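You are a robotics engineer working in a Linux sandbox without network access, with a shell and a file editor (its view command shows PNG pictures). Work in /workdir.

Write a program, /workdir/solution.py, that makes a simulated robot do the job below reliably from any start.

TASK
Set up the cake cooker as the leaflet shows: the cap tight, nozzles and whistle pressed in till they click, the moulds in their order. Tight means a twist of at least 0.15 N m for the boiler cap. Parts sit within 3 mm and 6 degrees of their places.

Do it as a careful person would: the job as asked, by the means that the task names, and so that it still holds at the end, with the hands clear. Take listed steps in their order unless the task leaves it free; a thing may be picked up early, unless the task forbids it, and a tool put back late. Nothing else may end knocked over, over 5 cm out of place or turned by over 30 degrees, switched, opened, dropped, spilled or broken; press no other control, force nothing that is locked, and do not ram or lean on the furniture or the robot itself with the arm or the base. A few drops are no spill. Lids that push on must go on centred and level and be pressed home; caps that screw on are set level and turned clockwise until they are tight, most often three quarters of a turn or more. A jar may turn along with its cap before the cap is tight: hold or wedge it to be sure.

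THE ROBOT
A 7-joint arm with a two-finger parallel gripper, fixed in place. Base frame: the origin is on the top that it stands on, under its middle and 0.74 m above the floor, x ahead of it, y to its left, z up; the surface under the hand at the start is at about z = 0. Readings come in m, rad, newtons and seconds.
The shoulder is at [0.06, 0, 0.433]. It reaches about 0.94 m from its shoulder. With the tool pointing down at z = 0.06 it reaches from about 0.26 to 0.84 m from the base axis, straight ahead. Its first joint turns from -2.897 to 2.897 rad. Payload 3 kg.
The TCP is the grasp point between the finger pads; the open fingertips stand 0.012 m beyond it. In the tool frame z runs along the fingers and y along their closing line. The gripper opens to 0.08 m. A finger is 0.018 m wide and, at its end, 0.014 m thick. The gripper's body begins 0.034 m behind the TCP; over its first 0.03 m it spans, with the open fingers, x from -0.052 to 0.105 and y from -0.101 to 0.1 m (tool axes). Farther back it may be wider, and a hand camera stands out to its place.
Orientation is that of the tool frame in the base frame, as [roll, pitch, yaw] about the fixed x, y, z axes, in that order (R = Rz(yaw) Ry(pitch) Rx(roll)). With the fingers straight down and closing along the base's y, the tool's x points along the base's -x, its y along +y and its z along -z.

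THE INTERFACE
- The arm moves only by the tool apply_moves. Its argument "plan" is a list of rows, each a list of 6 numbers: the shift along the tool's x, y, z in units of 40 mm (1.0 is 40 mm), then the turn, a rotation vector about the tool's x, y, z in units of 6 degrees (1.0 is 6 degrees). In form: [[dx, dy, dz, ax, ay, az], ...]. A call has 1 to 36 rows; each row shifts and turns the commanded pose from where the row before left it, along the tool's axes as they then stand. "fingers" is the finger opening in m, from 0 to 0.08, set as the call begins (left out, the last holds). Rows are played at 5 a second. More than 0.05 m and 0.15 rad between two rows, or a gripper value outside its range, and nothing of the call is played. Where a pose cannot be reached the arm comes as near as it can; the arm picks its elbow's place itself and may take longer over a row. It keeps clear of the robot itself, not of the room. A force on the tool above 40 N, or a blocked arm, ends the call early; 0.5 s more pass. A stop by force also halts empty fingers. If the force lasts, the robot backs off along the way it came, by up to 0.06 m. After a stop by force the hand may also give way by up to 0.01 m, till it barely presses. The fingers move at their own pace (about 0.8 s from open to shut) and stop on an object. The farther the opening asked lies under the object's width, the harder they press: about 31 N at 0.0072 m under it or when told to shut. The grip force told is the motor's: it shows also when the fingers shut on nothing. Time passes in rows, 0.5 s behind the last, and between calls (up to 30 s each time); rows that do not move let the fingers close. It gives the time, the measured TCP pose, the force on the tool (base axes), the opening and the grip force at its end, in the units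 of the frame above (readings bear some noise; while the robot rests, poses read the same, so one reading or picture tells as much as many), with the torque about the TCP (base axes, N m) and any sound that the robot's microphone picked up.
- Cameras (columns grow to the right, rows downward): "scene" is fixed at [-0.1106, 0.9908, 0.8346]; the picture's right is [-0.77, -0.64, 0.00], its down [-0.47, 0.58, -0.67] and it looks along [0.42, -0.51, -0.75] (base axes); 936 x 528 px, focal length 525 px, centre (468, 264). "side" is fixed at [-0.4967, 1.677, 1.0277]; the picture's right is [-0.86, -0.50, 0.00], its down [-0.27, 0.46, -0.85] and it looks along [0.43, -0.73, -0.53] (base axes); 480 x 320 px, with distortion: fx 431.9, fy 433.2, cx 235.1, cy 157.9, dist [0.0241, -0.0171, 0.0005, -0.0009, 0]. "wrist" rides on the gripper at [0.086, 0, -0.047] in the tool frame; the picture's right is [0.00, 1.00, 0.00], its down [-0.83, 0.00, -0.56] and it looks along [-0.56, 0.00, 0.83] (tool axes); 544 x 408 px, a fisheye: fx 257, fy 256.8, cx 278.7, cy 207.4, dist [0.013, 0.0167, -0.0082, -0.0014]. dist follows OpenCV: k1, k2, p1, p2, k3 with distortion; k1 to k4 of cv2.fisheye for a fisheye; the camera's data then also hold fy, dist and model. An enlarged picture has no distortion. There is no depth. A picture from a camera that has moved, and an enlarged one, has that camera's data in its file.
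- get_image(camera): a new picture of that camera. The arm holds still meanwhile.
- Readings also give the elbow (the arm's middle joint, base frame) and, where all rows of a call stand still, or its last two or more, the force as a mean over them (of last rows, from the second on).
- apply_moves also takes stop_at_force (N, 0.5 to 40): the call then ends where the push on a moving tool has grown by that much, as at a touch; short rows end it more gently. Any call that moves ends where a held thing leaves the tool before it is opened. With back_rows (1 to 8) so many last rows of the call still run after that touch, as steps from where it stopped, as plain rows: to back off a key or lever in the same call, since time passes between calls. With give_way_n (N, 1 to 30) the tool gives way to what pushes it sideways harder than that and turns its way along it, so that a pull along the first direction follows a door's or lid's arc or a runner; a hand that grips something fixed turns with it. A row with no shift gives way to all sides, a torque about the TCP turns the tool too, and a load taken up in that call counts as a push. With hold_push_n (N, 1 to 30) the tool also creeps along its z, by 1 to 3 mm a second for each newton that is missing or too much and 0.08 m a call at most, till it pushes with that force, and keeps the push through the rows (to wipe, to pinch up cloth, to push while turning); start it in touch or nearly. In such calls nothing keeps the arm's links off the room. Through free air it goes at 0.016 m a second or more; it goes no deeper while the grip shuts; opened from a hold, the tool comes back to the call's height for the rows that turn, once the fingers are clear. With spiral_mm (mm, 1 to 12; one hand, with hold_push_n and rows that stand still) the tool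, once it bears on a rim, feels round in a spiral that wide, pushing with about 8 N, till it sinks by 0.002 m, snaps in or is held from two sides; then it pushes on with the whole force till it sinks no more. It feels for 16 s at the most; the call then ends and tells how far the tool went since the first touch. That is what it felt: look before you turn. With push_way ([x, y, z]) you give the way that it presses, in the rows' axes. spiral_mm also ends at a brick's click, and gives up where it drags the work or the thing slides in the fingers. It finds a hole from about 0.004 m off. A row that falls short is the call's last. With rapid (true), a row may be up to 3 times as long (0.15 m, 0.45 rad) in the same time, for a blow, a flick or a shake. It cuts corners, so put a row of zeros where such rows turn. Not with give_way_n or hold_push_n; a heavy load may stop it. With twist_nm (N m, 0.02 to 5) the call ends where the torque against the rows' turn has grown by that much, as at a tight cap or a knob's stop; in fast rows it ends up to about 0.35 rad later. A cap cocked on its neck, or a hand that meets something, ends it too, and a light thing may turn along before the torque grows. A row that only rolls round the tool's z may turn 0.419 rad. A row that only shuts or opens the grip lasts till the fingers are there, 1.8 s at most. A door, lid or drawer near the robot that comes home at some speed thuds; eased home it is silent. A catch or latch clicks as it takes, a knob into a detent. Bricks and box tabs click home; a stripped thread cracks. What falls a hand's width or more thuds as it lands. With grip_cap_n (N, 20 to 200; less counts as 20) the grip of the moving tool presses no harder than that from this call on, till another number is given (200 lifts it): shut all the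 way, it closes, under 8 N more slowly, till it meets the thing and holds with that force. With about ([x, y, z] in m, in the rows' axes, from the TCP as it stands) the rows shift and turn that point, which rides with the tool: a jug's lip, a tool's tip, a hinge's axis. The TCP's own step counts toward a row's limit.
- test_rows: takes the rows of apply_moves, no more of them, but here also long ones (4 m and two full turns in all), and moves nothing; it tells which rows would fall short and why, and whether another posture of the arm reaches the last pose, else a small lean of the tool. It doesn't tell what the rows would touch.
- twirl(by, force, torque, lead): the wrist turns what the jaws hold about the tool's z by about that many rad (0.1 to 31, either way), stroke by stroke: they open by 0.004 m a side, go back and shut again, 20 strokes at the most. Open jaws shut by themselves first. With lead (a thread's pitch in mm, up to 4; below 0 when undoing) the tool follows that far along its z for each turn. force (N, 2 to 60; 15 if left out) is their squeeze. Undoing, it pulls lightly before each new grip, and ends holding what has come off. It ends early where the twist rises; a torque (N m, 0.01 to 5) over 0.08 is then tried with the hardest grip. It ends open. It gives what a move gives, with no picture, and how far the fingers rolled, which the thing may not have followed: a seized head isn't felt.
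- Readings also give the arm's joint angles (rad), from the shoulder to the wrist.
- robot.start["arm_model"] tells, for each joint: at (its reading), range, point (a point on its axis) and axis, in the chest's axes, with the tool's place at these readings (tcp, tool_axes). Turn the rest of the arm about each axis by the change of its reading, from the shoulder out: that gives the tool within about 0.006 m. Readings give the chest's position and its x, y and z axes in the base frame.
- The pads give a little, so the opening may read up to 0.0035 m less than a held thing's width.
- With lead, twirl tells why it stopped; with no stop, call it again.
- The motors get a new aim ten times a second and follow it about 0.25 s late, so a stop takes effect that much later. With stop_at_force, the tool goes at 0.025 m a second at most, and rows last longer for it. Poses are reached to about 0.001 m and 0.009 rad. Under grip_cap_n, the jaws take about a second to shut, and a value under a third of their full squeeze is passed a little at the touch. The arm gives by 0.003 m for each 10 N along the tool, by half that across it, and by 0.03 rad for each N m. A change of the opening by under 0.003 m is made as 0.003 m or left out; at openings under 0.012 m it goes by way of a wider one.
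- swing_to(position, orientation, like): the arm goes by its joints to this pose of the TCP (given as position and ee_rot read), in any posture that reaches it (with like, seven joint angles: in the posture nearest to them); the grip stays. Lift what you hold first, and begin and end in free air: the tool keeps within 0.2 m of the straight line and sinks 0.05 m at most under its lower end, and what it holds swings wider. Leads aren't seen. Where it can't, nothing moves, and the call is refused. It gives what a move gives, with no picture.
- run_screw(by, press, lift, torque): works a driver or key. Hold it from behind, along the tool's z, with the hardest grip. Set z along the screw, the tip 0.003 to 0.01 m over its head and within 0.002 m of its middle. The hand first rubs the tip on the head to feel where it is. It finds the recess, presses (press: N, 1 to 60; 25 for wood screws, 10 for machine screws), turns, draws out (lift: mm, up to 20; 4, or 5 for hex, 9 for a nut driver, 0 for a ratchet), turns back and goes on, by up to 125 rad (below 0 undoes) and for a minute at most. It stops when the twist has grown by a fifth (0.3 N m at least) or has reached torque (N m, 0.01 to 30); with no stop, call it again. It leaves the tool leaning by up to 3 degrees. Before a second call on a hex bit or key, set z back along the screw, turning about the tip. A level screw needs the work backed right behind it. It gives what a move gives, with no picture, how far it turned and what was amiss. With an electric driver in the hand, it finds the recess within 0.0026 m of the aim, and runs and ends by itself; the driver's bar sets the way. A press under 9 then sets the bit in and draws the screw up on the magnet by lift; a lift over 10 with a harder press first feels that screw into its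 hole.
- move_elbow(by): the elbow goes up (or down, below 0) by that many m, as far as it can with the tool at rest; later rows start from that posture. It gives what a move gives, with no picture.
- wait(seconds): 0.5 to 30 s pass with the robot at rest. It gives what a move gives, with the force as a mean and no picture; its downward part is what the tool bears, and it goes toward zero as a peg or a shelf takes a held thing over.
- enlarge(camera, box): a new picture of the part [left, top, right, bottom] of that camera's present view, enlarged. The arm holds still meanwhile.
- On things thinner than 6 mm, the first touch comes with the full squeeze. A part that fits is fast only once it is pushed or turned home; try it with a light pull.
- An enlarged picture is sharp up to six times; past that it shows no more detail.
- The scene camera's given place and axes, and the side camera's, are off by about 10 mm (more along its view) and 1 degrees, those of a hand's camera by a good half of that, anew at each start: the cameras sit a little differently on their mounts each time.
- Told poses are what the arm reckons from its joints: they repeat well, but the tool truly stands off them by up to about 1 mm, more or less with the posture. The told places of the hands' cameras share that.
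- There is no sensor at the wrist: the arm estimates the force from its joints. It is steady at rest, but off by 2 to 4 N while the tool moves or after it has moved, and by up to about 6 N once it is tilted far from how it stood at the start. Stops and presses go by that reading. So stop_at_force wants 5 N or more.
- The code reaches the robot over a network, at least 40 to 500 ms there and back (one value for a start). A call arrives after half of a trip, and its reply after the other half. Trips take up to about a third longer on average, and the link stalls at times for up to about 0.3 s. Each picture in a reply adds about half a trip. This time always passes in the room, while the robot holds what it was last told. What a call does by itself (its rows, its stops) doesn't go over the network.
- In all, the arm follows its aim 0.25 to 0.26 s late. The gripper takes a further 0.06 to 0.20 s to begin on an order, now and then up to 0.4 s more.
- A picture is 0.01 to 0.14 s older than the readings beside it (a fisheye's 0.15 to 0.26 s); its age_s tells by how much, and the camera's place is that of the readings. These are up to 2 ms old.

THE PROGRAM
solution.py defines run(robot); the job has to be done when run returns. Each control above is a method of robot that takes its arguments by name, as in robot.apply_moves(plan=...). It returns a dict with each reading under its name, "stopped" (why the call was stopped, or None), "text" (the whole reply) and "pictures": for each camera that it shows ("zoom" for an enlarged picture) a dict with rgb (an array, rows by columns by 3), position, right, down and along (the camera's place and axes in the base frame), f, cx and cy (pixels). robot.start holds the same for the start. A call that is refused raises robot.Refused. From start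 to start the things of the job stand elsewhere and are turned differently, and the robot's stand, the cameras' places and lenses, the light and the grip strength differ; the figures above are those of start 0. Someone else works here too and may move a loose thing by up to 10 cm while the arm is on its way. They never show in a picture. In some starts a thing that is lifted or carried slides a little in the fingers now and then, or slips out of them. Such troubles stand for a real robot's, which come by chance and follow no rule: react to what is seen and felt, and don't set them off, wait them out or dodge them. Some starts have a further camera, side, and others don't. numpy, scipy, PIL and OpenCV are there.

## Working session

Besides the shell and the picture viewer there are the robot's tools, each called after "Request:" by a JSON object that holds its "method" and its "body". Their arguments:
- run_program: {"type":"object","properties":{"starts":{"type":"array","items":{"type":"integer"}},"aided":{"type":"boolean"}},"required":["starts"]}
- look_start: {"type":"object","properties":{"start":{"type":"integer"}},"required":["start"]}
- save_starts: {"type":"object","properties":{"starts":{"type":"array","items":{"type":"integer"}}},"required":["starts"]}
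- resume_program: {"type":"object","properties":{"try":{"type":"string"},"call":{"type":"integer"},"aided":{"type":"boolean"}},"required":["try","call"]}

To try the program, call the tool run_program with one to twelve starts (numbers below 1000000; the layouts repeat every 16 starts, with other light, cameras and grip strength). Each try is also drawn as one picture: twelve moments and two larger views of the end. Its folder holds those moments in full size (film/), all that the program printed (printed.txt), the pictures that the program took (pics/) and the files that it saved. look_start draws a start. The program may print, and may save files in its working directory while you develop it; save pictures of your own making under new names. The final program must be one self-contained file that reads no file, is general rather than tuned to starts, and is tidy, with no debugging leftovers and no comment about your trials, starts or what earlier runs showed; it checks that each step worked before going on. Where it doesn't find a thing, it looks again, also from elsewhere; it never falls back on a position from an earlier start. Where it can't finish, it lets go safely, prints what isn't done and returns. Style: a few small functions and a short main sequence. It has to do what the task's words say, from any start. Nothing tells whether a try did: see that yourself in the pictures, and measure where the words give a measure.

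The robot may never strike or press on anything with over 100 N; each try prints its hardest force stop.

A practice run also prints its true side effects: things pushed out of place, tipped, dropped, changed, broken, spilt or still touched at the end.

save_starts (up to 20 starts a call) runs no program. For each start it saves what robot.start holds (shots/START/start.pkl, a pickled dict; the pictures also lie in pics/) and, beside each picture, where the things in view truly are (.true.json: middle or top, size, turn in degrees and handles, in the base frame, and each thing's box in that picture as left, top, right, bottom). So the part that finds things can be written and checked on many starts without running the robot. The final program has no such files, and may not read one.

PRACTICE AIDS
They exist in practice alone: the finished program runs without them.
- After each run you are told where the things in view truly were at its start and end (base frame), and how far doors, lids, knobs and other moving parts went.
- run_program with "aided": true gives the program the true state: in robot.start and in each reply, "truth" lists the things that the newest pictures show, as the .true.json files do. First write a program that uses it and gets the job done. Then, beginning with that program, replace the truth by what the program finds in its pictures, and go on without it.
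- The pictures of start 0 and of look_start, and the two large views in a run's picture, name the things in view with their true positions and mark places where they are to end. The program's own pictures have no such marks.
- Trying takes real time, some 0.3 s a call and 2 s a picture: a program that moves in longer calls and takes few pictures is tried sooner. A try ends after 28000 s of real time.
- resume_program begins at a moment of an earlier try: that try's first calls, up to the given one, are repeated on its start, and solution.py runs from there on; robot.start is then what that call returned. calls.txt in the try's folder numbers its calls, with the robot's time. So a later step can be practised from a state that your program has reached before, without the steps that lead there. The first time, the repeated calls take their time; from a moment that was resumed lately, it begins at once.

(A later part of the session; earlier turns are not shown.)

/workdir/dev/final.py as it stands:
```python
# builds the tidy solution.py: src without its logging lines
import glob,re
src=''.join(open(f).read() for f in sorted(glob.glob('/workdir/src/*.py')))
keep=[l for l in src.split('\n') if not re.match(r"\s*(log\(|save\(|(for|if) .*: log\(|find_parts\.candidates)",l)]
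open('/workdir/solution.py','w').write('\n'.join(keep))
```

Request:
{"method": "run_program", "body": {"starts": [234,231,208,217], "aided": true}}

```text
start 234: the program ran to its end; ended at 1045 s after 611 calls; force stops 0; side effects: none; picture: runs/028_start234/film.png
truly, at the start (base frame, m): cake boiler middle [0.317, 0.211, 0.05], turned -90.0 degrees; green bamboo mould middle [0.38, -0.08, 0.038], turned -90.0 degrees; mould lid middle [0.25, 0.0, 0.023], turned -90.0 degrees; pink bamboo mould middle [0.38, -0.16, 0.038], turned -90.0 degrees; mould lid middle [0.25, -0.08, 0.023], turned -90.0 degrees; yellow bamboo mould middle [0.353, 0.013, 0.038], turned 5.0 degrees; mould lid middle [0.25, -0.16, 0.023], turned -90.0 degrees; cake pusher middle [0.436, 0.565, 0.051], turned -68.0 degrees; steam nozzle middle [0.133, 0.54, 0.015], turned -60.0 degrees; steam nozzle middle [0.248, 0.384, 0.024], turned 177.0 degrees; steam nozzle middle [0.179, 0.383, 0.024], turned 64.0 degrees; boiler cap middle [0.411, 0.374, 0.018], turned 149.0 degrees; bamboo whistle middle [0.395, 0.58, 0.059], turned -90.0 degrees; cake cooker leaflet middle [0.584, 0.217, 0.133], turned -91.0 degrees; mould tray middle [0.31, -0.08, 0.007], turned -90.0 degrees
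truly, at the end (base frame, m): cake boiler middle [0.317, 0.211, 0.05], turned -90.0 degrees; green bamboo mould middle [0.285, 0.286, 0.136], turned -2.0 degrees; mould lid middle [0.285, 0.287, 0.177], turned 27.0 degrees; pink bamboo mould middle [0.284, 0.211, 0.136], turned -17.0 degrees; mould lid middle [0.285, 0.211, 0.177], turned -10.0 degrees; yellow bamboo mould middle [0.285, 0.137, 0.136], turned 76.0 degrees; mould lid middle [0.285, 0.136, 0.177], turned -10.0 degrees; cake pusher middle [0.363, 0.216, 0.127], turned -133.0 degrees; steam nozzle middle [0.285, 0.136, 0.102], turned -108.0 degrees; steam nozzle middle [0.285, 0.286, 0.102], turned 166.0 degrees; steam nozzle middle [0.285, 0.211, 0.102], turned 15.0 degrees; boiler cap middle [0.361, 0.131, 0.096], turned 130.0 degrees; bamboo whistle middle [0.363, 0.296, 0.135], turned -122.0 degrees; cake cooker leaflet middle [0.584, 0.217, 0.133], turned -91.0 degrees; nozzle board middle [0.31, 0.5, 0.013], turned -90.0 degrees; mould tray middle [0.31, -0.08, 0.007], turned -90.0 degrees
TROUBLE stopped in row 3: the held thing left the tool; the commanded pose is now the measured one [0.134 0.539 0.061] t 674.1
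The cake cooker is set up.

start 231: the program ran to its end; ended at 845 s after 576 calls; force stops 0; side effects: none; picture: runs/028_start231/film.png
truly, at the start (base frame, m): cake boiler middle [0.27, 0.31, 0.05], turned -90.0 degrees; green bamboo mould middle [0.38, 0.02, 0.038], turned -90.0 degrees; mould lid middle [0.25, 0.1, 0.023], turned -90.0 degrees; pink bamboo mould middle [0.38, -0.06, 0.038], turned -90.0 degrees; mould lid middle [0.25, 0.02, 0.023], turned -90.0 degrees; yellow bamboo mould middle [0.408, 0.373, 0.034], turned -37.0 degrees; mould lid middle [0.25, -0.06, 0.023], turned -90.0 degrees; cake pusher middle [0.503, 0.7, 0.01], turned 83.0 degrees; steam nozzle middle [0.195, 0.71, 0.024], turned 77.0 degrees; steam nozzle middle [0.213, 0.636, 0.024], turned 161.0 degrees; steam nozzle middle [0.19, 0.533, 0.024], turned -175.0 degrees; boiler cap middle [0.432, 0.521, 0.018], turned 113.0 degrees; bamboo whistle middle [0.395, 0.68, 0.059], turned -90.0 degrees; cake cooker leaflet middle [0.584, 0.281, 0.133], turned -91.0 degrees; nozzle board middle [0.31, 0.6, 0.013], turned -90.0 degrees; mould tray middle [0.31, 0.02, 0.007], turned -90.0 degrees
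truly, at the end (base frame, m): cake boiler middle [0.27, 0.31, 0.05], turned -90.0 degrees; green bamboo mould middle [0.238, 0.385, 0.136], turned -12.0 degrees; mould lid middle [0.238, 0.385, 0.177], turned 7.0 degrees; pink bamboo mould middle [0.239, 0.31, 0.136], turned -9.0 degrees; mould lid middle [0.238, 0.31, 0.177], turned -40.0 degrees; yellow bamboo mould middle [0.238, 0.234, 0.136], turned -27.0 degrees; mould lid middle [0.238, 0.234, 0.177], turned -19.0 degrees; cake pusher middle [0.316, 0.314, 0.127], turned -177.0 degrees; steam nozzle middle [0.238, 0.235, 0.102], turned -94.0 degrees; steam nozzle middle [0.238, 0.31, 0.102], turned 120.0 degrees; steam nozzle middle [0.238, 0.385, 0.102], turned -48.0 degrees; boiler cap middle [0.314, 0.23, 0.096], turned 124.0 degrees; bamboo whistle middle [0.316, 0.395, 0.135], turned 162.0 degrees; cake cooker leaflet middle [0.584, 0.281, 0.133], turned -91.0 degrees; nozzle board middle [0.31, 0.6, 0.013], turned -90.0 degrees; mould tray middle [0.31, 0.02, 0.007], turned -90.0 degrees
TROUBLE the pusher had to be set aside first [0.275 0.654 0.093] t 360.0
TROUBLE stopped in row 5: the held thing left the tool; the commanded pose is now the measured one [0.237 0.607 0.101] t 526.1
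The cake cooker is set up.

start 208: the program ran to its end; ended at 850 s after 499 calls; force stops 0; side effects: none; picture: runs/028_start208/film.png
truly, at the start (base frame, m): cake boiler middle [0.27, 0.41, 0.05], turned -90.0 degrees; green bamboo mould middle [0.38, 0.12, 0.038], turned -90.0 degrees; mould lid middle [0.25, 0.2, 0.023], turned -90.0 degrees; pink bamboo mould middle [0.38, 0.04, 0.038], turned -90.0 degrees; mould lid middle [0.25, 0.12, 0.023], turned -90.0 degrees; yellow bamboo mould middle [0.396, 0.37, 0.034], turned -117.0 degrees; mould lid middle [0.25, 0.04, 0.023], turned -90.0 degrees; cake pusher middle [0.278, 0.731, 0.051], turned -140.0 degrees; steam nozzle middle [0.165, 0.817, 0.024], turned 36.0 degrees; steam nozzle middle [0.173, 0.747, 0.024], turned -97.0 degrees; steam nozzle middle [0.192, 0.597, 0.024], turned -73.0 degrees; boiler cap middle [0.293, 0.581, 0.018], turned 7.0 degrees; bamboo whistle middle [0.395, 0.78, 0.059], turned -90.0 degrees; cake cooker leaflet middle [0.577, 0.404, 0.133], turned -90.0 degrees
truly, at the end (base frame, m): cake boiler middle [0.27, 0.41, 0.05], turned -90.0 degrees; green bamboo mould middle [0.238, 0.485, 0.136], turned -19.0 degrees; mould lid middle [0.239, 0.484, 0.177], turned 10.0 degrees; pink bamboo mould middle [0.239, 0.409, 0.136], turned -26.0 degrees; mould lid middle [0.238, 0.41, 0.177], turned -60.0 degrees; yellow bamboo mould middle [0.239, 0.336, 0.136], turned -65.0 degrees; mould lid middle [0.239, 0.335, 0.177], turned -39.0 degrees; cake pusher middle [0.317, 0.414, 0.127], turned 120.0 degrees; steam nozzle middle [0.239, 0.335, 0.102], turned -54.0 degrees; steam nozzle middle [0.238, 0.41, 0.102], turned 173.0 degrees; steam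 nozzle middle [0.238, 0.485, 0.102], turned -83.0 degrees; boiler cap middle [0.314, 0.33, 0.096], turned -12.0 degrees; bamboo whistle middle [0.316, 0.495, 0.135], turned 180.0 degrees; cake cooker leaflet middle [0.577, 0.404, 0.133], turned -90.0 degrees; nozzle board middle [0.31, 0.7, 0.013], turned -90.0 degrees; mould tray middle [0.31, 0.12, 0.007], turned -90.0 degrees
The cake cooker is set up.

start 217: the program ran to its end; ended at 1024 s after 575 calls; force stops 0; side effects: none; picture: runs/028_start217/film.png
truly, at the start (base frame, m): cake boiler middle [0.277, 0.335, 0.05], turned 10.0 degrees; green bamboo mould middle [0.38, 0.02, 0.038], turned -90.0 degrees; mould lid middle [0.25, 0.1, 0.023], turned -90.0 degrees; pink bamboo mould middle [0.38, -0.06, 0.038], turned -90.0 degrees; mould lid middle [0.25, 0.02, 0.023], turned -90.0 degrees; yellow bamboo mould middle [0.365, 0.186, 0.034], turned -20.0 degrees; mould lid middle [0.25, -0.06, 0.023], turned -90.0 degrees; cake pusher middle [0.503, 0.64, 0.01], turned -98.0 degrees; steam nozzle middle [0.246, 0.736, 0.024], turned 136.0 degrees; steam nozzle middle [0.233, 0.569, 0.024], turned -170.0 degrees; steam nozzle middle [0.156, 0.75, 0.015], turned 179.0 degrees; boiler cap middle [0.418, 0.505, 0.018], turned 6.0 degrees; bamboo whistle middle [0.395, 0.68, 0.059], turned -90.0 degrees; cake cooker leaflet middle [0.57, 0.31, 0.133], turned -90.0 degrees; mould tray middle [0.31, 0.02, 0.007], turned -90.0 degrees
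truly, at the end (base frame, m): cake boiler middle [0.276, 0.335, 0.05], turned 10.0 degrees; green bamboo mould middle [0.209, 0.29, 0.136], turned -48.0 degrees; mould lid middle [0.209, 0.29, 0.177], turned -40.0 degrees; pink bamboo mould middle [0.283, 0.303, 0.136], turned -48.0 degrees; mould lid middle [0.283, 0.303, 0.177], turned -29.0 degrees; yellow bamboo mould middle [0.357, 0.317, 0.136], turned -6.0 degrees; mould lid middle [0.357, 0.318, 0.177], turned -30.0 degrees; cake pusher middle [0.263, 0.38, 0.127], turned 127.0 degrees; steam nozzle middle [0.282, 0.304, 0.102], turned -104.0 degrees; steam nozzle middle [0.209, 0.29, 0.102], turned 172.0 degrees; steam nozzle middle [0.356, 0.317, 0.102], turned -42.0 degrees; boiler cap middle [0.347, 0.393, 0.096], turned -3.0 degrees; bamboo whistle middle [0.185, 0.365, 0.135], turned 171.0 degrees; cake cooker leaflet middle [0.57, 0.31, 0.133], turned -90.0 degrees; nozzle board middle [0.31, 0.6, 0.013], turned -90.0 degrees
TROUBLE the pusher had to be set aside first [0.268 0.641 0.085] t 472.8
The cake cooker is set up.
```

```bash
cd /workdir && python3 dev/final.py && python3 - <<'EOF'
import ast,builtins,re,collections
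src=open('solution.py').read(); tree=ast.parse(src)
print(len(src.splitlines()),'lines; long:',[(i+1,len(l)) for i,l in enumerate(src.splitlines()) if len(l)>120])
loads=collections.Counter(n.id for n in ast.walk(tree) if isinstance(n,ast.Name) and isinstance(n.ctx,ast.Load))
stores={n.id for n in ast.walk(tree) if isinstance(n,ast.Name) and isinstance(n.ctx,ast.Store)}
defs={n.name for n in ast.walk(tree) if isinstance(n,(ast.FunctionDef,ast.ClassDef))}
args={a.arg for n in ast.walk(tree) if isinstance(n,ast.arguments) for a in n.args+n.kwonlyargs+[x for x in (n.vararg,n.kwarg) if x]}
imps={(a.asname or a.name) for n in ast.walk(tree) if isinstance(n,(ast.Import,ast.ImportFrom)) for a in n.names}
exc={n.name for n in ast.walk(tree) if isinstance(n,ast.ExceptHandler)}
attrs={n.attr for n in ast.walk(tree) if isinstance(n,ast.Attribute) and isinstance(n.ctx,ast.Load)}
print('undefined',set(loads)-stores-defs-args-imps-exc-set(dir(builtins)))
print('unused',(stores|defs|args|imps)-set(loads)-attrs)
print('attr stored never read',{n.attr for n in ast.walk(tree) if isinstance(n,ast.Attribute) and isinstance(n.ctx,ast.Store)}-attrs)
# per-function unused locals / args
for f in ast.walk(tree):
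    if isinstance(f,ast.FunctionDef):
        l={n.id for n in ast.walk(f) if isinstance(n,ast.Name) and isinstance(n.ctx,ast.Load)}
        s={n.id for n in ast.walk(f) if isinstance(n,ast.Name) and isinstance(n.ctx,ast.Store)}|{a.arg for a in f.args.args}
        u=s-l-{'_','self'}
        if u: print(f.name,u)
print([ (f.name,f.end_lineno-f.lineno+1) for f in ast.walk(tree) if isinstance(f,ast.FunctionDef) and f.end_lineno-f.lineno>22])
EOF
grep -n -i "truth\|log(\|save(\|open(\|pickle\|trial\|start [0-9]" solution.py; grep -n "print(" solution.py
```

```text
1720 lines; long: []
undefined set()
unused {'_', '__matmul__', 'run'}
attr stored never read set()
outline {'eye'}
patches {'eye'}
[('put_in_place', 25), ('colours', 24)]
494:        logs = np.log(self.smooth + 20)
556:    trials = (pixels + warps)[:, None, ::every] + slides[:, None]
557:    score = edge_agreement(view, trials, ways[::every], blur).mean(-1) - 0.03 * np.sum((slides / reach) ** 2, 1)
1716:        print(f"Gave up: {trouble}. Not done:", ", ".join(step.kind for step in table.undone()))
1720:        print("The cake cooker is set up.")
```

```bash
cd /workdir && sed -i 's/    trials = (pixels + warps)/    moved = (pixels + warps)/; s/edge_agreement(view, trials, ways/edge_agreement(view, moved, ways/' src/c_vision.py && python3 dev/final.py && grep -n "moved = (pixels\|view, moved" solution.py && python3 -c "import solution" && md5sum solution.py && cp solution.py dev/final_0715.py; rm -rf __pycache__
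```

```text
556:    moved = (pixels + warps)[:, None, ::every] + slides[:, None]
557:    score = edge_agreement(view, moved, ways[::every], blur).mean(-1) - 0.03 * np.sum((slides / reach) ** 2, 1)
0fc34a689ca8e5459eed1a3ebfd85325  solution.py
```

Request:
{"method": "run_program", "body": {"starts": [240,241,242,243,244,245,246,247]}}

```text
start 240: the program ran to its end; ended at 852 s after 538 calls; force stops 0; side effects: none; picture: runs/029_start240/film.png
truly, at the start (base frame, m): cake boiler middle [0.27, 0.41, 0.05], turned -90.0 degrees; green bamboo mould middle [0.38, 0.12, 0.038], turned -90.0 degrees; mould lid middle [0.25, 0.2, 0.023], turned -90.0 degrees; pink bamboo mould middle [0.38, 0.04, 0.038], turned -90.0 degrees; mould lid middle [0.25, 0.12, 0.023], turned -90.0 degrees; yellow bamboo mould middle [0.396, 0.37, 0.034], turned -117.0 degrees; mould lid middle [0.25, 0.04, 0.023], turned -90.0 degrees; cake pusher middle [0.278, 0.731, 0.051], turned -140.0 degrees; steam nozzle middle [0.165, 0.817, 0.024], turned 36.0 degrees; steam nozzle middle [0.173, 0.747, 0.024], turned -97.0 degrees; steam nozzle middle [0.192, 0.597, 0.024], turned -73.0 degrees; boiler cap middle [0.293, 0.581, 0.018], turned 7.0 degrees; bamboo whistle middle [0.395, 0.78, 0.059], turned -90.0 degrees; cake cooker leaflet middle [0.577, 0.404, 0.133], turned -90.0 degrees; mould tray middle [0.31, 0.12, 0.007], turned -90.0 degrees
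truly, at the end (base frame, m): cake boiler middle [0.27, 0.41, 0.05], turned -90.0 degrees; green bamboo mould middle [0.238, 0.485, 0.136], turned -20.0 degrees; mould lid middle [0.239, 0.485, 0.177], turned 10.0 degrees; pink bamboo mould middle [0.239, 0.41, 0.136], turned -28.0 degrees; mould lid middle [0.238, 0.41, 0.177], turned -60.0 degrees; yellow bamboo mould middle [0.237, 0.335, 0.136], turned -63.0 degrees; mould lid middle [0.237, 0.335, 0.177], turned -31.0 degrees; cake pusher middle [0.315, 0.414, 0.127], turned 119.0 degrees; steam nozzle middle [0.237, 0.335, 0.102], turned -64.0 degrees; steam nozzle middle [0.238, 0.41, 0.102], turned 173.0 degrees; steam nozzle middle [0.238, 0.485, 0.102], turned -83.0 degrees; boiler cap middle [0.313, 0.329, 0.096], turned -14.0 degrees; bamboo whistle middle [0.316, 0.494, 0.135], turned 131.0 degrees; cake cooker leaflet middle [0.577, 0.404, 0.133], turned -90.0 degrees; nozzle board middle [0.31, 0.7, 0.013], turned -90.0 degrees; mould tray middle [0.31, 0.12, 0.007], turned -90.0 degrees
The cake cooker is set up.

start 241: the program ran to its end; ended at 858 s after 560 calls; force stops 0; side effects: none; picture: runs/029_start241/film.png
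truly, at the start (base frame, m): cake boiler middle [0.279, 0.323, 0.05], turned -89.0 degrees; green bamboo mould middle [0.38, 0.02, 0.038], turned -90.0 degrees; mould lid middle [0.25, 0.1, 0.023], turned -90.0 degrees; pink bamboo mould middle [0.38, -0.06, 0.038], turned -90.0 degrees; mould lid middle [0.25, 0.02, 0.023], turned -90.0 degrees; yellow bamboo mould middle [0.347, 0.125, 0.038], turned 171.0 degrees; mould lid middle [0.25, -0.06, 0.023], turned -90.0 degrees; cake pusher middle [0.296, 0.671, 0.051], turned 124.0 degrees; steam nozzle middle [0.194, 0.62, 0.024], turned -167.0 degrees; steam nozzle middle [0.134, 0.711, 0.015], turned 85.0 degrees; steam nozzle middle [0.178, 0.517, 0.024], turned -158.0 degrees; boiler cap middle [0.317, 0.5, 0.018], turned 37.0 degrees; bamboo whistle middle [0.395, 0.68, 0.059], turned -90.0 degrees; nozzle board middle [0.31, 0.6, 0.013], turned -90.0 degrees
truly, at the end (base frame, m): cake boiler middle [0.278, 0.321, 0.05], turned -90.0 degrees; green bamboo mould middle [0.245, 0.396, 0.136], turned -11.0 degrees; mould lid middle [0.246, 0.395, 0.177], turned 0.0 degrees; pink bamboo mould middle [0.247, 0.322, 0.136], turned -19.0 degrees; mould lid middle [0.247, 0.321, 0.177], turned -39.0 degrees; yellow bamboo mould middle [0.246, 0.246, 0.136], turned 151.0 degrees; mould lid middle [0.246, 0.246, 0.177], turned -10.0 degrees; cake pusher middle [0.324, 0.327, 0.127], turned 104.0 degrees; steam nozzle middle [0.246, 0.321, 0.102], turned -121.0 degrees; steam nozzle middle [0.246, 0.246, 0.102], turned -26.0 degrees; steam nozzle middle [0.246, 0.396, 0.102], turned -168.0 degrees; boiler cap middle [0.322, 0.241, 0.096], turned 36.0 degrees; bamboo whistle middle [0.324, 0.406, 0.135], turned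 161.0 degrees; cake cooker leaflet middle [0.581, 0.314, 0.133], turned -89.0 degrees; nozzle board middle [0.31, 0.6, 0.013], turned -90.0 degrees; mould tray middle [0.31, 0.02, 0.007], turned -90.0 degrees
The cake cooker is set up.

start 242: the program ran to its end; ended at 809 s after 546 calls; force stops 0; side effects: none; picture: runs/029_start242/film.png
truly, at the start (base frame, m): cake boiler middle [0.292, 0.367, 0.05], turned -93.0 degrees; green bamboo mould middle [0.38, 0.07, 0.038], turned -90.0 degrees; mould lid middle [0.25, 0.15, 0.023], turned -90.0 degrees; pink bamboo mould middle [0.38, -0.01, 0.038], turned -90.0 degrees; mould lid middle [0.25, 0.07, 0.023], turned -90.0 degrees; yellow bamboo mould middle [0.417, 0.186, 0.038], turned -52.0 degrees; mould lid middle [0.25, -0.01, 0.023], turned -90.0 degrees; cake pusher middle [0.26, 0.707, 0.051], turned 80.0 degrees; steam nozzle middle [0.184, 0.802, 0.018], turned 175.0 degrees; steam nozzle middle [0.168, 0.682, 0.024], turned -180.0 degrees; steam nozzle middle [0.239, 0.622, 0.024], turned 70.0 degrees; boiler cap middle [0.291, 0.546, 0.018], turned -94.0 degrees; bamboo whistle middle [0.395, 0.73, 0.059], turned -90.0 degrees
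truly, at the end (base frame, m): cake boiler middle [0.292, 0.367, 0.05], turned -94.0 degrees; green bamboo mould middle [0.265, 0.444, 0.136], turned -28.0 degrees; mould lid middle [0.264, 0.444, 0.177], turned 9.0 degrees; pink bamboo mould middle [0.26, 0.37, 0.136], turned -29.0 degrees; mould lid middle [0.26, 0.369, 0.177], turned -40.0 degrees; yellow bamboo mould middle [0.254, 0.294, 0.136], turned 0.0 degrees; mould lid middle [0.255, 0.294, 0.177], turned -29.0 degrees; cake pusher middle [0.338, 0.368, 0.127], turned 59.0 degrees; steam nozzle middle [0.255, 0.294, 0.102], turned -94.0 degrees; steam nozzle middle [0.26, 0.369, 0.102], turned 159.0 degrees; steam nozzle middle [0.265, 0.444, 0.102], turned 77.0 degrees; boiler cap middle [0.331, 0.284, 0.096], turned -114.0 degrees; bamboo whistle middle [0.343, 0.449, 0.135], turned 151.0 degrees; cake cooker leaflet middle [0.575, 0.345, 0.133], turned -89.0 degrees; nozzle board middle [0.31, 0.65, 0.013], turned -90.0 degrees; mould tray middle [0.31, 0.07, 0.007], turned -90.0 degrees
The cake cooker is set up.

start 243: the program ran to its end; ended at 920 s after 507 calls; force stops 0; side effects: none; picture: runs/029_start243/film.png
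truly, at the start (base frame, m): cake boiler middle [0.27, 0.31, 0.05], turned -90.0 degrees; green bamboo mould middle [0.38, 0.02, 0.038], turned -90.0 degrees; mould lid middle [0.25, 0.1, 0.023], turned -90.0 degrees; pink bamboo mould middle [0.38, -0.06, 0.038], turned -90.0 degrees; mould lid middle [0.25, 0.02, 0.023], turned -90.0 degrees; yellow bamboo mould middle [0.408, 0.31, 0.034], turned 114.0 degrees; mould lid middle [0.25, -0.06, 0.023], turned -90.0 degrees; cake pusher middle [0.392, 0.737, 0.051], turned 38.0 degrees; steam nozzle middle [0.21, 0.473, 0.024], turned -1.0 degrees; steam nozzle middle [0.127, 0.694, 0.015], turned 134.0 degrees; steam nozzle middle [0.192, 0.547, 0.024], turned 51.0 degrees; boiler cap middle [0.413, 0.389, 0.009], turned -58.0 degrees; bamboo whistle middle [0.395, 0.68, 0.059], turned -90.0 degrees; nozzle board middle [0.31, 0.6, 0.013], turned -90.0 degrees
truly, at the end (base frame, m): cake boiler middle [0.27, 0.31, 0.05], turned -90.0 degrees; green bamboo mould middle [0.239, 0.386, 0.136], turned -10.0 degrees; mould lid middle [0.238, 0.386, 0.177], turned 10.0 degrees; pink bamboo mould middle [0.238, 0.311, 0.136], turned -28.0 degrees; mould lid middle [0.238, 0.31, 0.177], turned -40.0 degrees; yellow bamboo mould middle [0.237, 0.236, 0.136], turned -145.0 degrees; mould lid middle [0.238, 0.235, 0.177], turned -9.0 degrees; cake pusher middle [0.315, 0.315, 0.127], turned -75.0 degrees; steam nozzle middle [0.238, 0.385, 0.102], turned 20.0 degrees; steam nozzle middle [0.238, 0.235, 0.102], turned 24.0 degrees; steam nozzle middle [0.238, 0.31, 0.102], turned -38.0 degrees; boiler cap middle [0.314, 0.23, 0.096], turned -89.0 degrees; bamboo whistle middle [0.316, 0.395, 0.135], turned 160.0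 degrees; cake cooker leaflet middle [0.578, 0.336, 0.133], turned -91.0 degrees; nozzle board middle [0.31, 0.6, 0.013], turned -90.0 degrees; mould tray middle [0.31, 0.02, 0.007], turned -90.0 degrees
The cake cooker is set up.

start 244: the program ran to its end; ended at 1097 s after 588 calls; force stops 0; side effects: none; picture: runs/029_start244/film.png
truly, at the start (base frame, m): cake boiler middle [0.279, 0.298, 0.05], turned -90.0 degrees; green bamboo mould middle [0.38, 0.02, 0.038], turned -90.0 degrees; mould lid middle [0.25, 0.1, 0.023], turned -90.0 degrees; pink bamboo mould middle [0.38, -0.06, 0.038], turned -90.0 degrees; mould lid middle [0.25, 0.02, 0.023], turned -90.0 degrees; yellow bamboo mould middle [0.388, 0.109, 0.038], turned -95.0 degrees; mould lid middle [0.25, -0.06, 0.023], turned -90.0 degrees; cake pusher middle [0.413, 0.694, 0.051], turned 21.0 degrees; steam nozzle middle [0.234, 0.704, 0.024], turned -57.0 degrees; steam nozzle middle [0.171, 0.508, 0.024], turned -22.0 degrees; steam nozzle middle [0.117, 0.641, 0.015], turned -72.0 degrees; boiler cap middle [0.289, 0.48, 0.018], turned -127.0 degrees; bamboo whistle middle [0.372, 0.687, 0.059], turned -89.0 degrees
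truly, at the end (base frame, m): cake boiler middle [0.278, 0.298, 0.05], turned -90.0 degrees; green bamboo mould middle [0.247, 0.373, 0.136], turned -10.0 degrees; mould lid middle [0.246, 0.373, 0.177], turned 20.0 degrees; pink bamboo mould middle [0.246, 0.298, 0.136], turned -21.0 degrees; mould lid middle [0.247, 0.298, 0.177], turned -39.0 degrees; yellow bamboo mould middle [0.247, 0.224, 0.136], turned -48.0 degrees; mould lid middle [0.246, 0.224, 0.177], turned -9.0 degrees; cake pusher middle [0.324, 0.303, 0.127], turned -95.0 degrees; steam nozzle middle [0.246, 0.223, 0.102], turned 111.0 degrees; steam nozzle middle [0.247, 0.373, 0.102], turned -62.0 degrees; steam nozzle middle [0.246, 0.298, 0.102], turned -72.0 degrees; boiler cap middle [0.322, 0.218, 0.096], turned 178.0 degrees; bamboo whistle middle [0.325, 0.383, 0.135], turned 173.0 degrees; cake cooker leaflet middle [0.579, 0.288, 0.133], turned -89.0 degrees; mould tray middle [0.31, 0.02, 0.007], turned -90.0 degrees; nozzle board middle [0.289, 0.606, 0.013], turned -89.0 degrees
The cake cooker is set up.

start 245: the program ran to its end; ended at 723 s after 498 calls; force stops 0; side effects: none; picture: runs/029_start245/film.png
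truly, at the start (base frame, m): cake boiler middle [0.276, 0.307, 0.05], turned -85.0 degrees; green bamboo mould middle [0.38, 0.02, 0.038], turned -90.0 degrees; mould lid middle [0.25, 0.1, 0.023], turned -90.0 degrees; pink bamboo mould middle [0.38, -0.06, 0.038], turned -90.0 degrees; mould lid middle [0.25, 0.02, 0.023], turned -90.0 degrees; yellow bamboo mould middle [0.439, 0.317, 0.034], turned -110.0 degrees; mould lid middle [0.25, -0.06, 0.023], turned -90.0 degrees; cake pusher middle [0.312, 0.717, 0.051], turned 107.0 degrees; steam nozzle middle [0.213, 0.575, 0.024], turned -90.0 degrees; steam nozzle middle [0.197, 0.489, 0.024], turned 77.0 degrees; steam nozzle middle [0.126, 0.695, 0.015], turned 140.0 degrees; boiler cap middle [0.422, 0.41, 0.009], turned -20.0 degrees; bamboo whistle middle [0.376, 0.673, 0.059], turned -92.0 degrees; cake cooker leaflet middle [0.582, 0.351, 0.133], turned -88.0 degrees; mould tray middle [0.31, 0.02, 0.007], turned -90.0 degrees
truly, at the end (base frame, m): cake boiler middle [0.276, 0.307, 0.05], turned -85.0 degrees; green bamboo mould middle [0.238, 0.379, 0.136], turned -10.0 degrees; mould lid middle [0.237, 0.379, 0.177], turned 9.0 degrees; pink bamboo mould middle [0.245, 0.305, 0.136], turned -19.0 degrees; mould lid middle [0.245, 0.304, 0.177], turned -40.0 degrees; yellow bamboo mould middle [0.251, 0.23, 0.136], turned -85.0 degrees; mould lid middle [0.251, 0.229, 0.177], turned -19.0 degrees; cake pusher middle [0.321, 0.315, 0.127], turned -52.0 degrees; steam nozzle middle [0.244, 0.304, 0.102], turned -24.0 degrees; steam nozzle middle [0.238, 0.379, 0.102], turned 114.0 degrees; steam nozzle middle [0.251, 0.229, 0.102], turned 51.0 degrees; boiler cap middle [0.327, 0.231, 0.096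], turned 20.0 degrees; bamboo whistle middle [0.314, 0.396, 0.135], turned -100.0 degrees; cake cooker leaflet middle [0.582, 0.351, 0.133], turned -88.0 degrees; nozzle board middle [0.287, 0.597, 0.013], turned -92.0 degrees; mould tray middle [0.31, 0.02, 0.007], turned -90.0 degrees
The cake cooker is set up.

start 246: the program ran to its end; ended at 710 s after 520 calls; force stops 0; side effects: none; picture: runs/029_start246/film.png
truly, at the start (base frame, m): cake boiler middle [0.274, 0.254, 0.05], turned -96.0 degrees; green bamboo mould middle [0.38, -0.03, 0.038], turned -90.0 degrees; mould lid middle [0.25, 0.05, 0.023], turned -90.0 degrees; pink bamboo mould middle [0.38, -0.11, 0.038], turned -90.0 degrees; mould lid middle [0.25, -0.03, 0.023], turned -90.0 degrees; yellow bamboo mould middle [0.357, 0.081, 0.038], turned -155.0 degrees; mould lid middle [0.25, -0.11, 0.023], turned -90.0 degrees; cake pusher middle [0.398, 0.676, 0.051], turned 140.0 degrees; steam nozzle middle [0.166, 0.619, 0.024], turned 158.0 degrees; steam nozzle middle [0.125, 0.404, 0.015], turned -180.0 degrees; steam nozzle middle [0.239, 0.441, 0.024], turned -174.0 degrees; boiler cap middle [0.41, 0.279, 0.009], turned -18.0 degrees; bamboo whistle middle [0.395, 0.63, 0.059], turned -90.0 degrees; cake cooker leaflet middle [0.578, 0.308, 0.133], turned -89.0 degrees; nozzle board middle [0.31, 0.55, 0.013], turned -90.0 degrees
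truly, at the end (base frame, m): cake boiler middle [0.274, 0.254, 0.05], turned -96.0 degrees; green bamboo mould middle [0.25, 0.333, 0.136], turned -11.0 degrees; mould lid middle [0.25, 0.333, 0.177], turned -10.0 degrees; pink bamboo mould middle [0.243, 0.258, 0.136], turned -17.0 degrees; mould lid middle [0.242, 0.258, 0.177], turned -19.0 degrees; yellow bamboo mould middle [0.235, 0.184, 0.136], turned -123.0 degrees; mould lid middle [0.234, 0.183, 0.177], turned -9.0 degrees; cake pusher middle [0.321, 0.255, 0.127], turned 49.0 degrees; steam nozzle middle [0.234, 0.183, 0.102], turned 159.0 degrees; steam nozzle middle [0.242, 0.258, 0.102], turned 120.0 degrees; steam nozzle middle [0.25, 0.332, 0.102], turned -163.0 degrees; boiler cap middle [0.309, 0.17, 0.096], turned -18.0 degrees; bamboo whistle middle [0.329, 0.334, 0.135], turned -100.0 degrees; cake cooker leaflet middle [0.578, 0.308, 0.133], turned -89.0 degrees; nozzle board middle [0.31, 0.55, 0.013], turned -90.0 degrees; mould tray middle [0.31, -0.03, 0.007], turned -90.0 degrees
The cake cooker is set up.

start 247: the program ran to its end; ended at 872 s after 578 calls; force stops 0; side effects: none; picture: runs/029_start247/film.png
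truly, at the start (base frame, m): cake boiler middle [0.27, 0.31, 0.05], turned -90.0 degrees; green bamboo mould middle [0.38, 0.02, 0.038], turned -90.0 degrees; mould lid middle [0.25, 0.1, 0.023], turned -90.0 degrees; pink bamboo mould middle [0.38, -0.06, 0.038], turned -90.0 degrees; mould lid middle [0.25, 0.02, 0.023], turned -90.0 degrees; yellow bamboo mould middle [0.408, 0.373, 0.034], turned -37.0 degrees; mould lid middle [0.25, -0.06, 0.023], turned -90.0 degrees; cake pusher middle [0.503, 0.7, 0.01], turned 83.0 degrees; steam nozzle middle [0.195, 0.71, 0.024], turned 77.0 degrees; steam nozzle middle [0.213, 0.636, 0.024], turned 161.0 degrees; steam nozzle middle [0.19, 0.533, 0.024], turned -175.0 degrees; boiler cap middle [0.432, 0.521, 0.018], turned 113.0 degrees; bamboo whistle middle [0.395, 0.68, 0.059], turned -90.0 degrees
truly, at the end (base frame, m): cake boiler middle [0.271, 0.31, 0.05], turned -90.0 degrees; green bamboo mould middle [0.239, 0.384, 0.136], turned -10.0 degrees; mould lid middle [0.239, 0.385, 0.177], turned 10.0 degrees; pink bamboo mould middle [0.239, 0.31, 0.136], turned -17.0 degrees; mould lid middle [0.239, 0.31, 0.177], turned -39.0 degrees; yellow bamboo mould middle [0.239, 0.236, 0.136], turned -24.0 degrees; mould lid middle [0.239, 0.236, 0.177], turned -19.0 degrees; cake pusher middle [0.317, 0.315, 0.127], turned 130.0 degrees; steam nozzle middle [0.239, 0.235, 0.102], turned -32.0 degrees; steam nozzle middle [0.239, 0.31, 0.102], turned 121.0 degrees; steam nozzle middle [0.239, 0.385, 0.102], turned -39.0 degrees; boiler cap middle [0.315, 0.23, 0.096], turned 125.0 degrees; bamboo whistle middle [0.317, 0.395, 0.135], turned 161.0 degrees; cake cooker leaflet middle [0.584, 0.281, 0.133], turned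 -91.0 degrees; nozzle board middle [0.31, 0.6, 0.013], turned -90.0 degrees; mould tray middle [0.31, 0.02, 0.007], turned -90.0 degrees
The cake cooker is set up.
```

View /workdir/runs/029_start244/film.png

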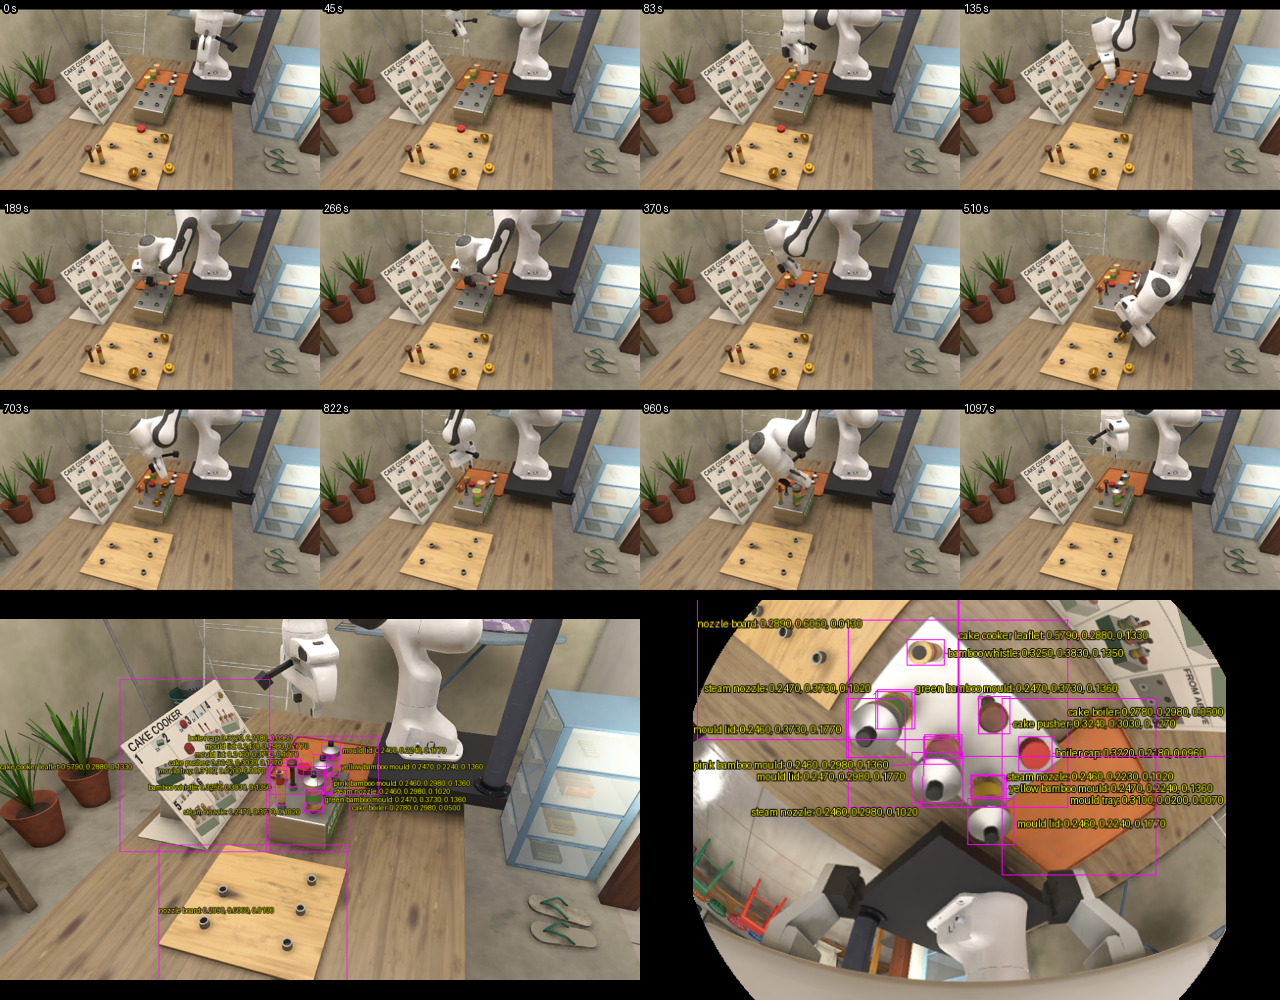

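```bash
cd /workdir; ls runs/029_start244 runs/029_start244/film; sed -n '60,130p' runs/029_start244/calls.txt | cut -c1-200; cat runs/029_start244/printed.txt
```

```text
runs/029_start244:
calls.txt
film
film.png
pics
printed.txt
solution.py

runs/029_start244/film:
00_0s.png
01_45s.png
02_83s.png
03_135s.png
04_189s.png
05_266s.png
06_370s.png
07_510s.png
08_703s.png
09_822s.png
10_960s.png
11_1097s.png
60 122.6 s apply_moves
61 124.9 s apply_moves
62 126.5 s apply_moves
63 128.4 s apply_moves
64 130.0 s apply_moves
65 132.0 s apply_moves
66 135.2 s apply_moves
67 135.7 s enlarge
68 136.6 s enlarge
69 137.6 s test_rows
70 139.0 s apply_moves
71 139.4 s enlarge
72 140.4 s enlarge
73 141.3 s test_rows
74 142.9 s apply_moves
75 144.5 s apply_moves
76 146.1 s apply_moves
77 148.4 s apply_moves
78 150.2 s apply_moves
79 151.8 s apply_moves
80 152.2 s enlarge
81 154.5 s test_rows
82 156.1 s apply_moves
83 160.6 s apply_moves
84 162.4 s apply_moves
85 163.8 s apply_moves
86 165.4 s apply_moves
87 167.8 s apply_moves
88 169.3 s apply_moves
89 170.9 s apply_moves
90 172.5 s apply_moves
91 174.3 s apply_moves
92 178.9 s apply_moves
93 180.7 s apply_moves
94 185.7 s apply_moves
95 187.3 s apply_moves
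96 188.9 s apply_moves
97 190.8 s apply_moves
98 195.4 s apply_moves
99 197.2 s apply_moves
100 202.2 s apply_moves
101 203.8 s apply_moves
102 205.3 s apply_moves
103 207.0 s apply_moves
104 208.7 s apply_moves
105 213.7 s apply_moves
106 215.5 s apply_moves
107 220.5 s apply_moves
108 222.1 s apply_moves
109 223.6 s apply_moves
110 225.2 s apply_moves
111 227.0 s apply_moves
112 231.6 s apply_moves
113 233.4 s apply_moves
114 238.4 s apply_moves
115 240.0 s apply_moves
116 241.6 s apply_moves
117 243.2 s apply_moves
118 245.0 s apply_moves
119 249.8 s apply_moves
120 251.8 s apply_moves
121 255.5 s apply_moves
122 257.1 s apply_moves
123 258.9 s apply_moves
124 261.9 s apply_moves
125 263.7 s apply_moves
126 265.7 s apply_moves
127 268.7 s apply_moves
128 270.5 s apply_moves
129 272.3 s apply_moves
130 275.3 s apply_moves
The cake cooker is set up.
```

```bash
cd /workdir && export OMP_NUM_THREADS=1; ls dev/*.png; ls runs/029_start244/pics | head -20
```

```text
dev/m.png
dev/m1.png
dev/m2.png
dev/sheet0.png
dev/sheet1.png
dev/sheet2.png
dev/sheet3.png
000_scene.json
000_scene.png
000_side.json
000_side.png
000_wrist.json
000_wrist.png
007_zoom.json
007_zoom.png
011_zoom.json
011_zoom.png
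014_zoom.json
014_zoom.png
018_zoom.json
018_zoom.png
022_zoom.json
022_zoom.png
025_zoom.json
025_zoom.png
030_zoom.json
030_zoom.png
```

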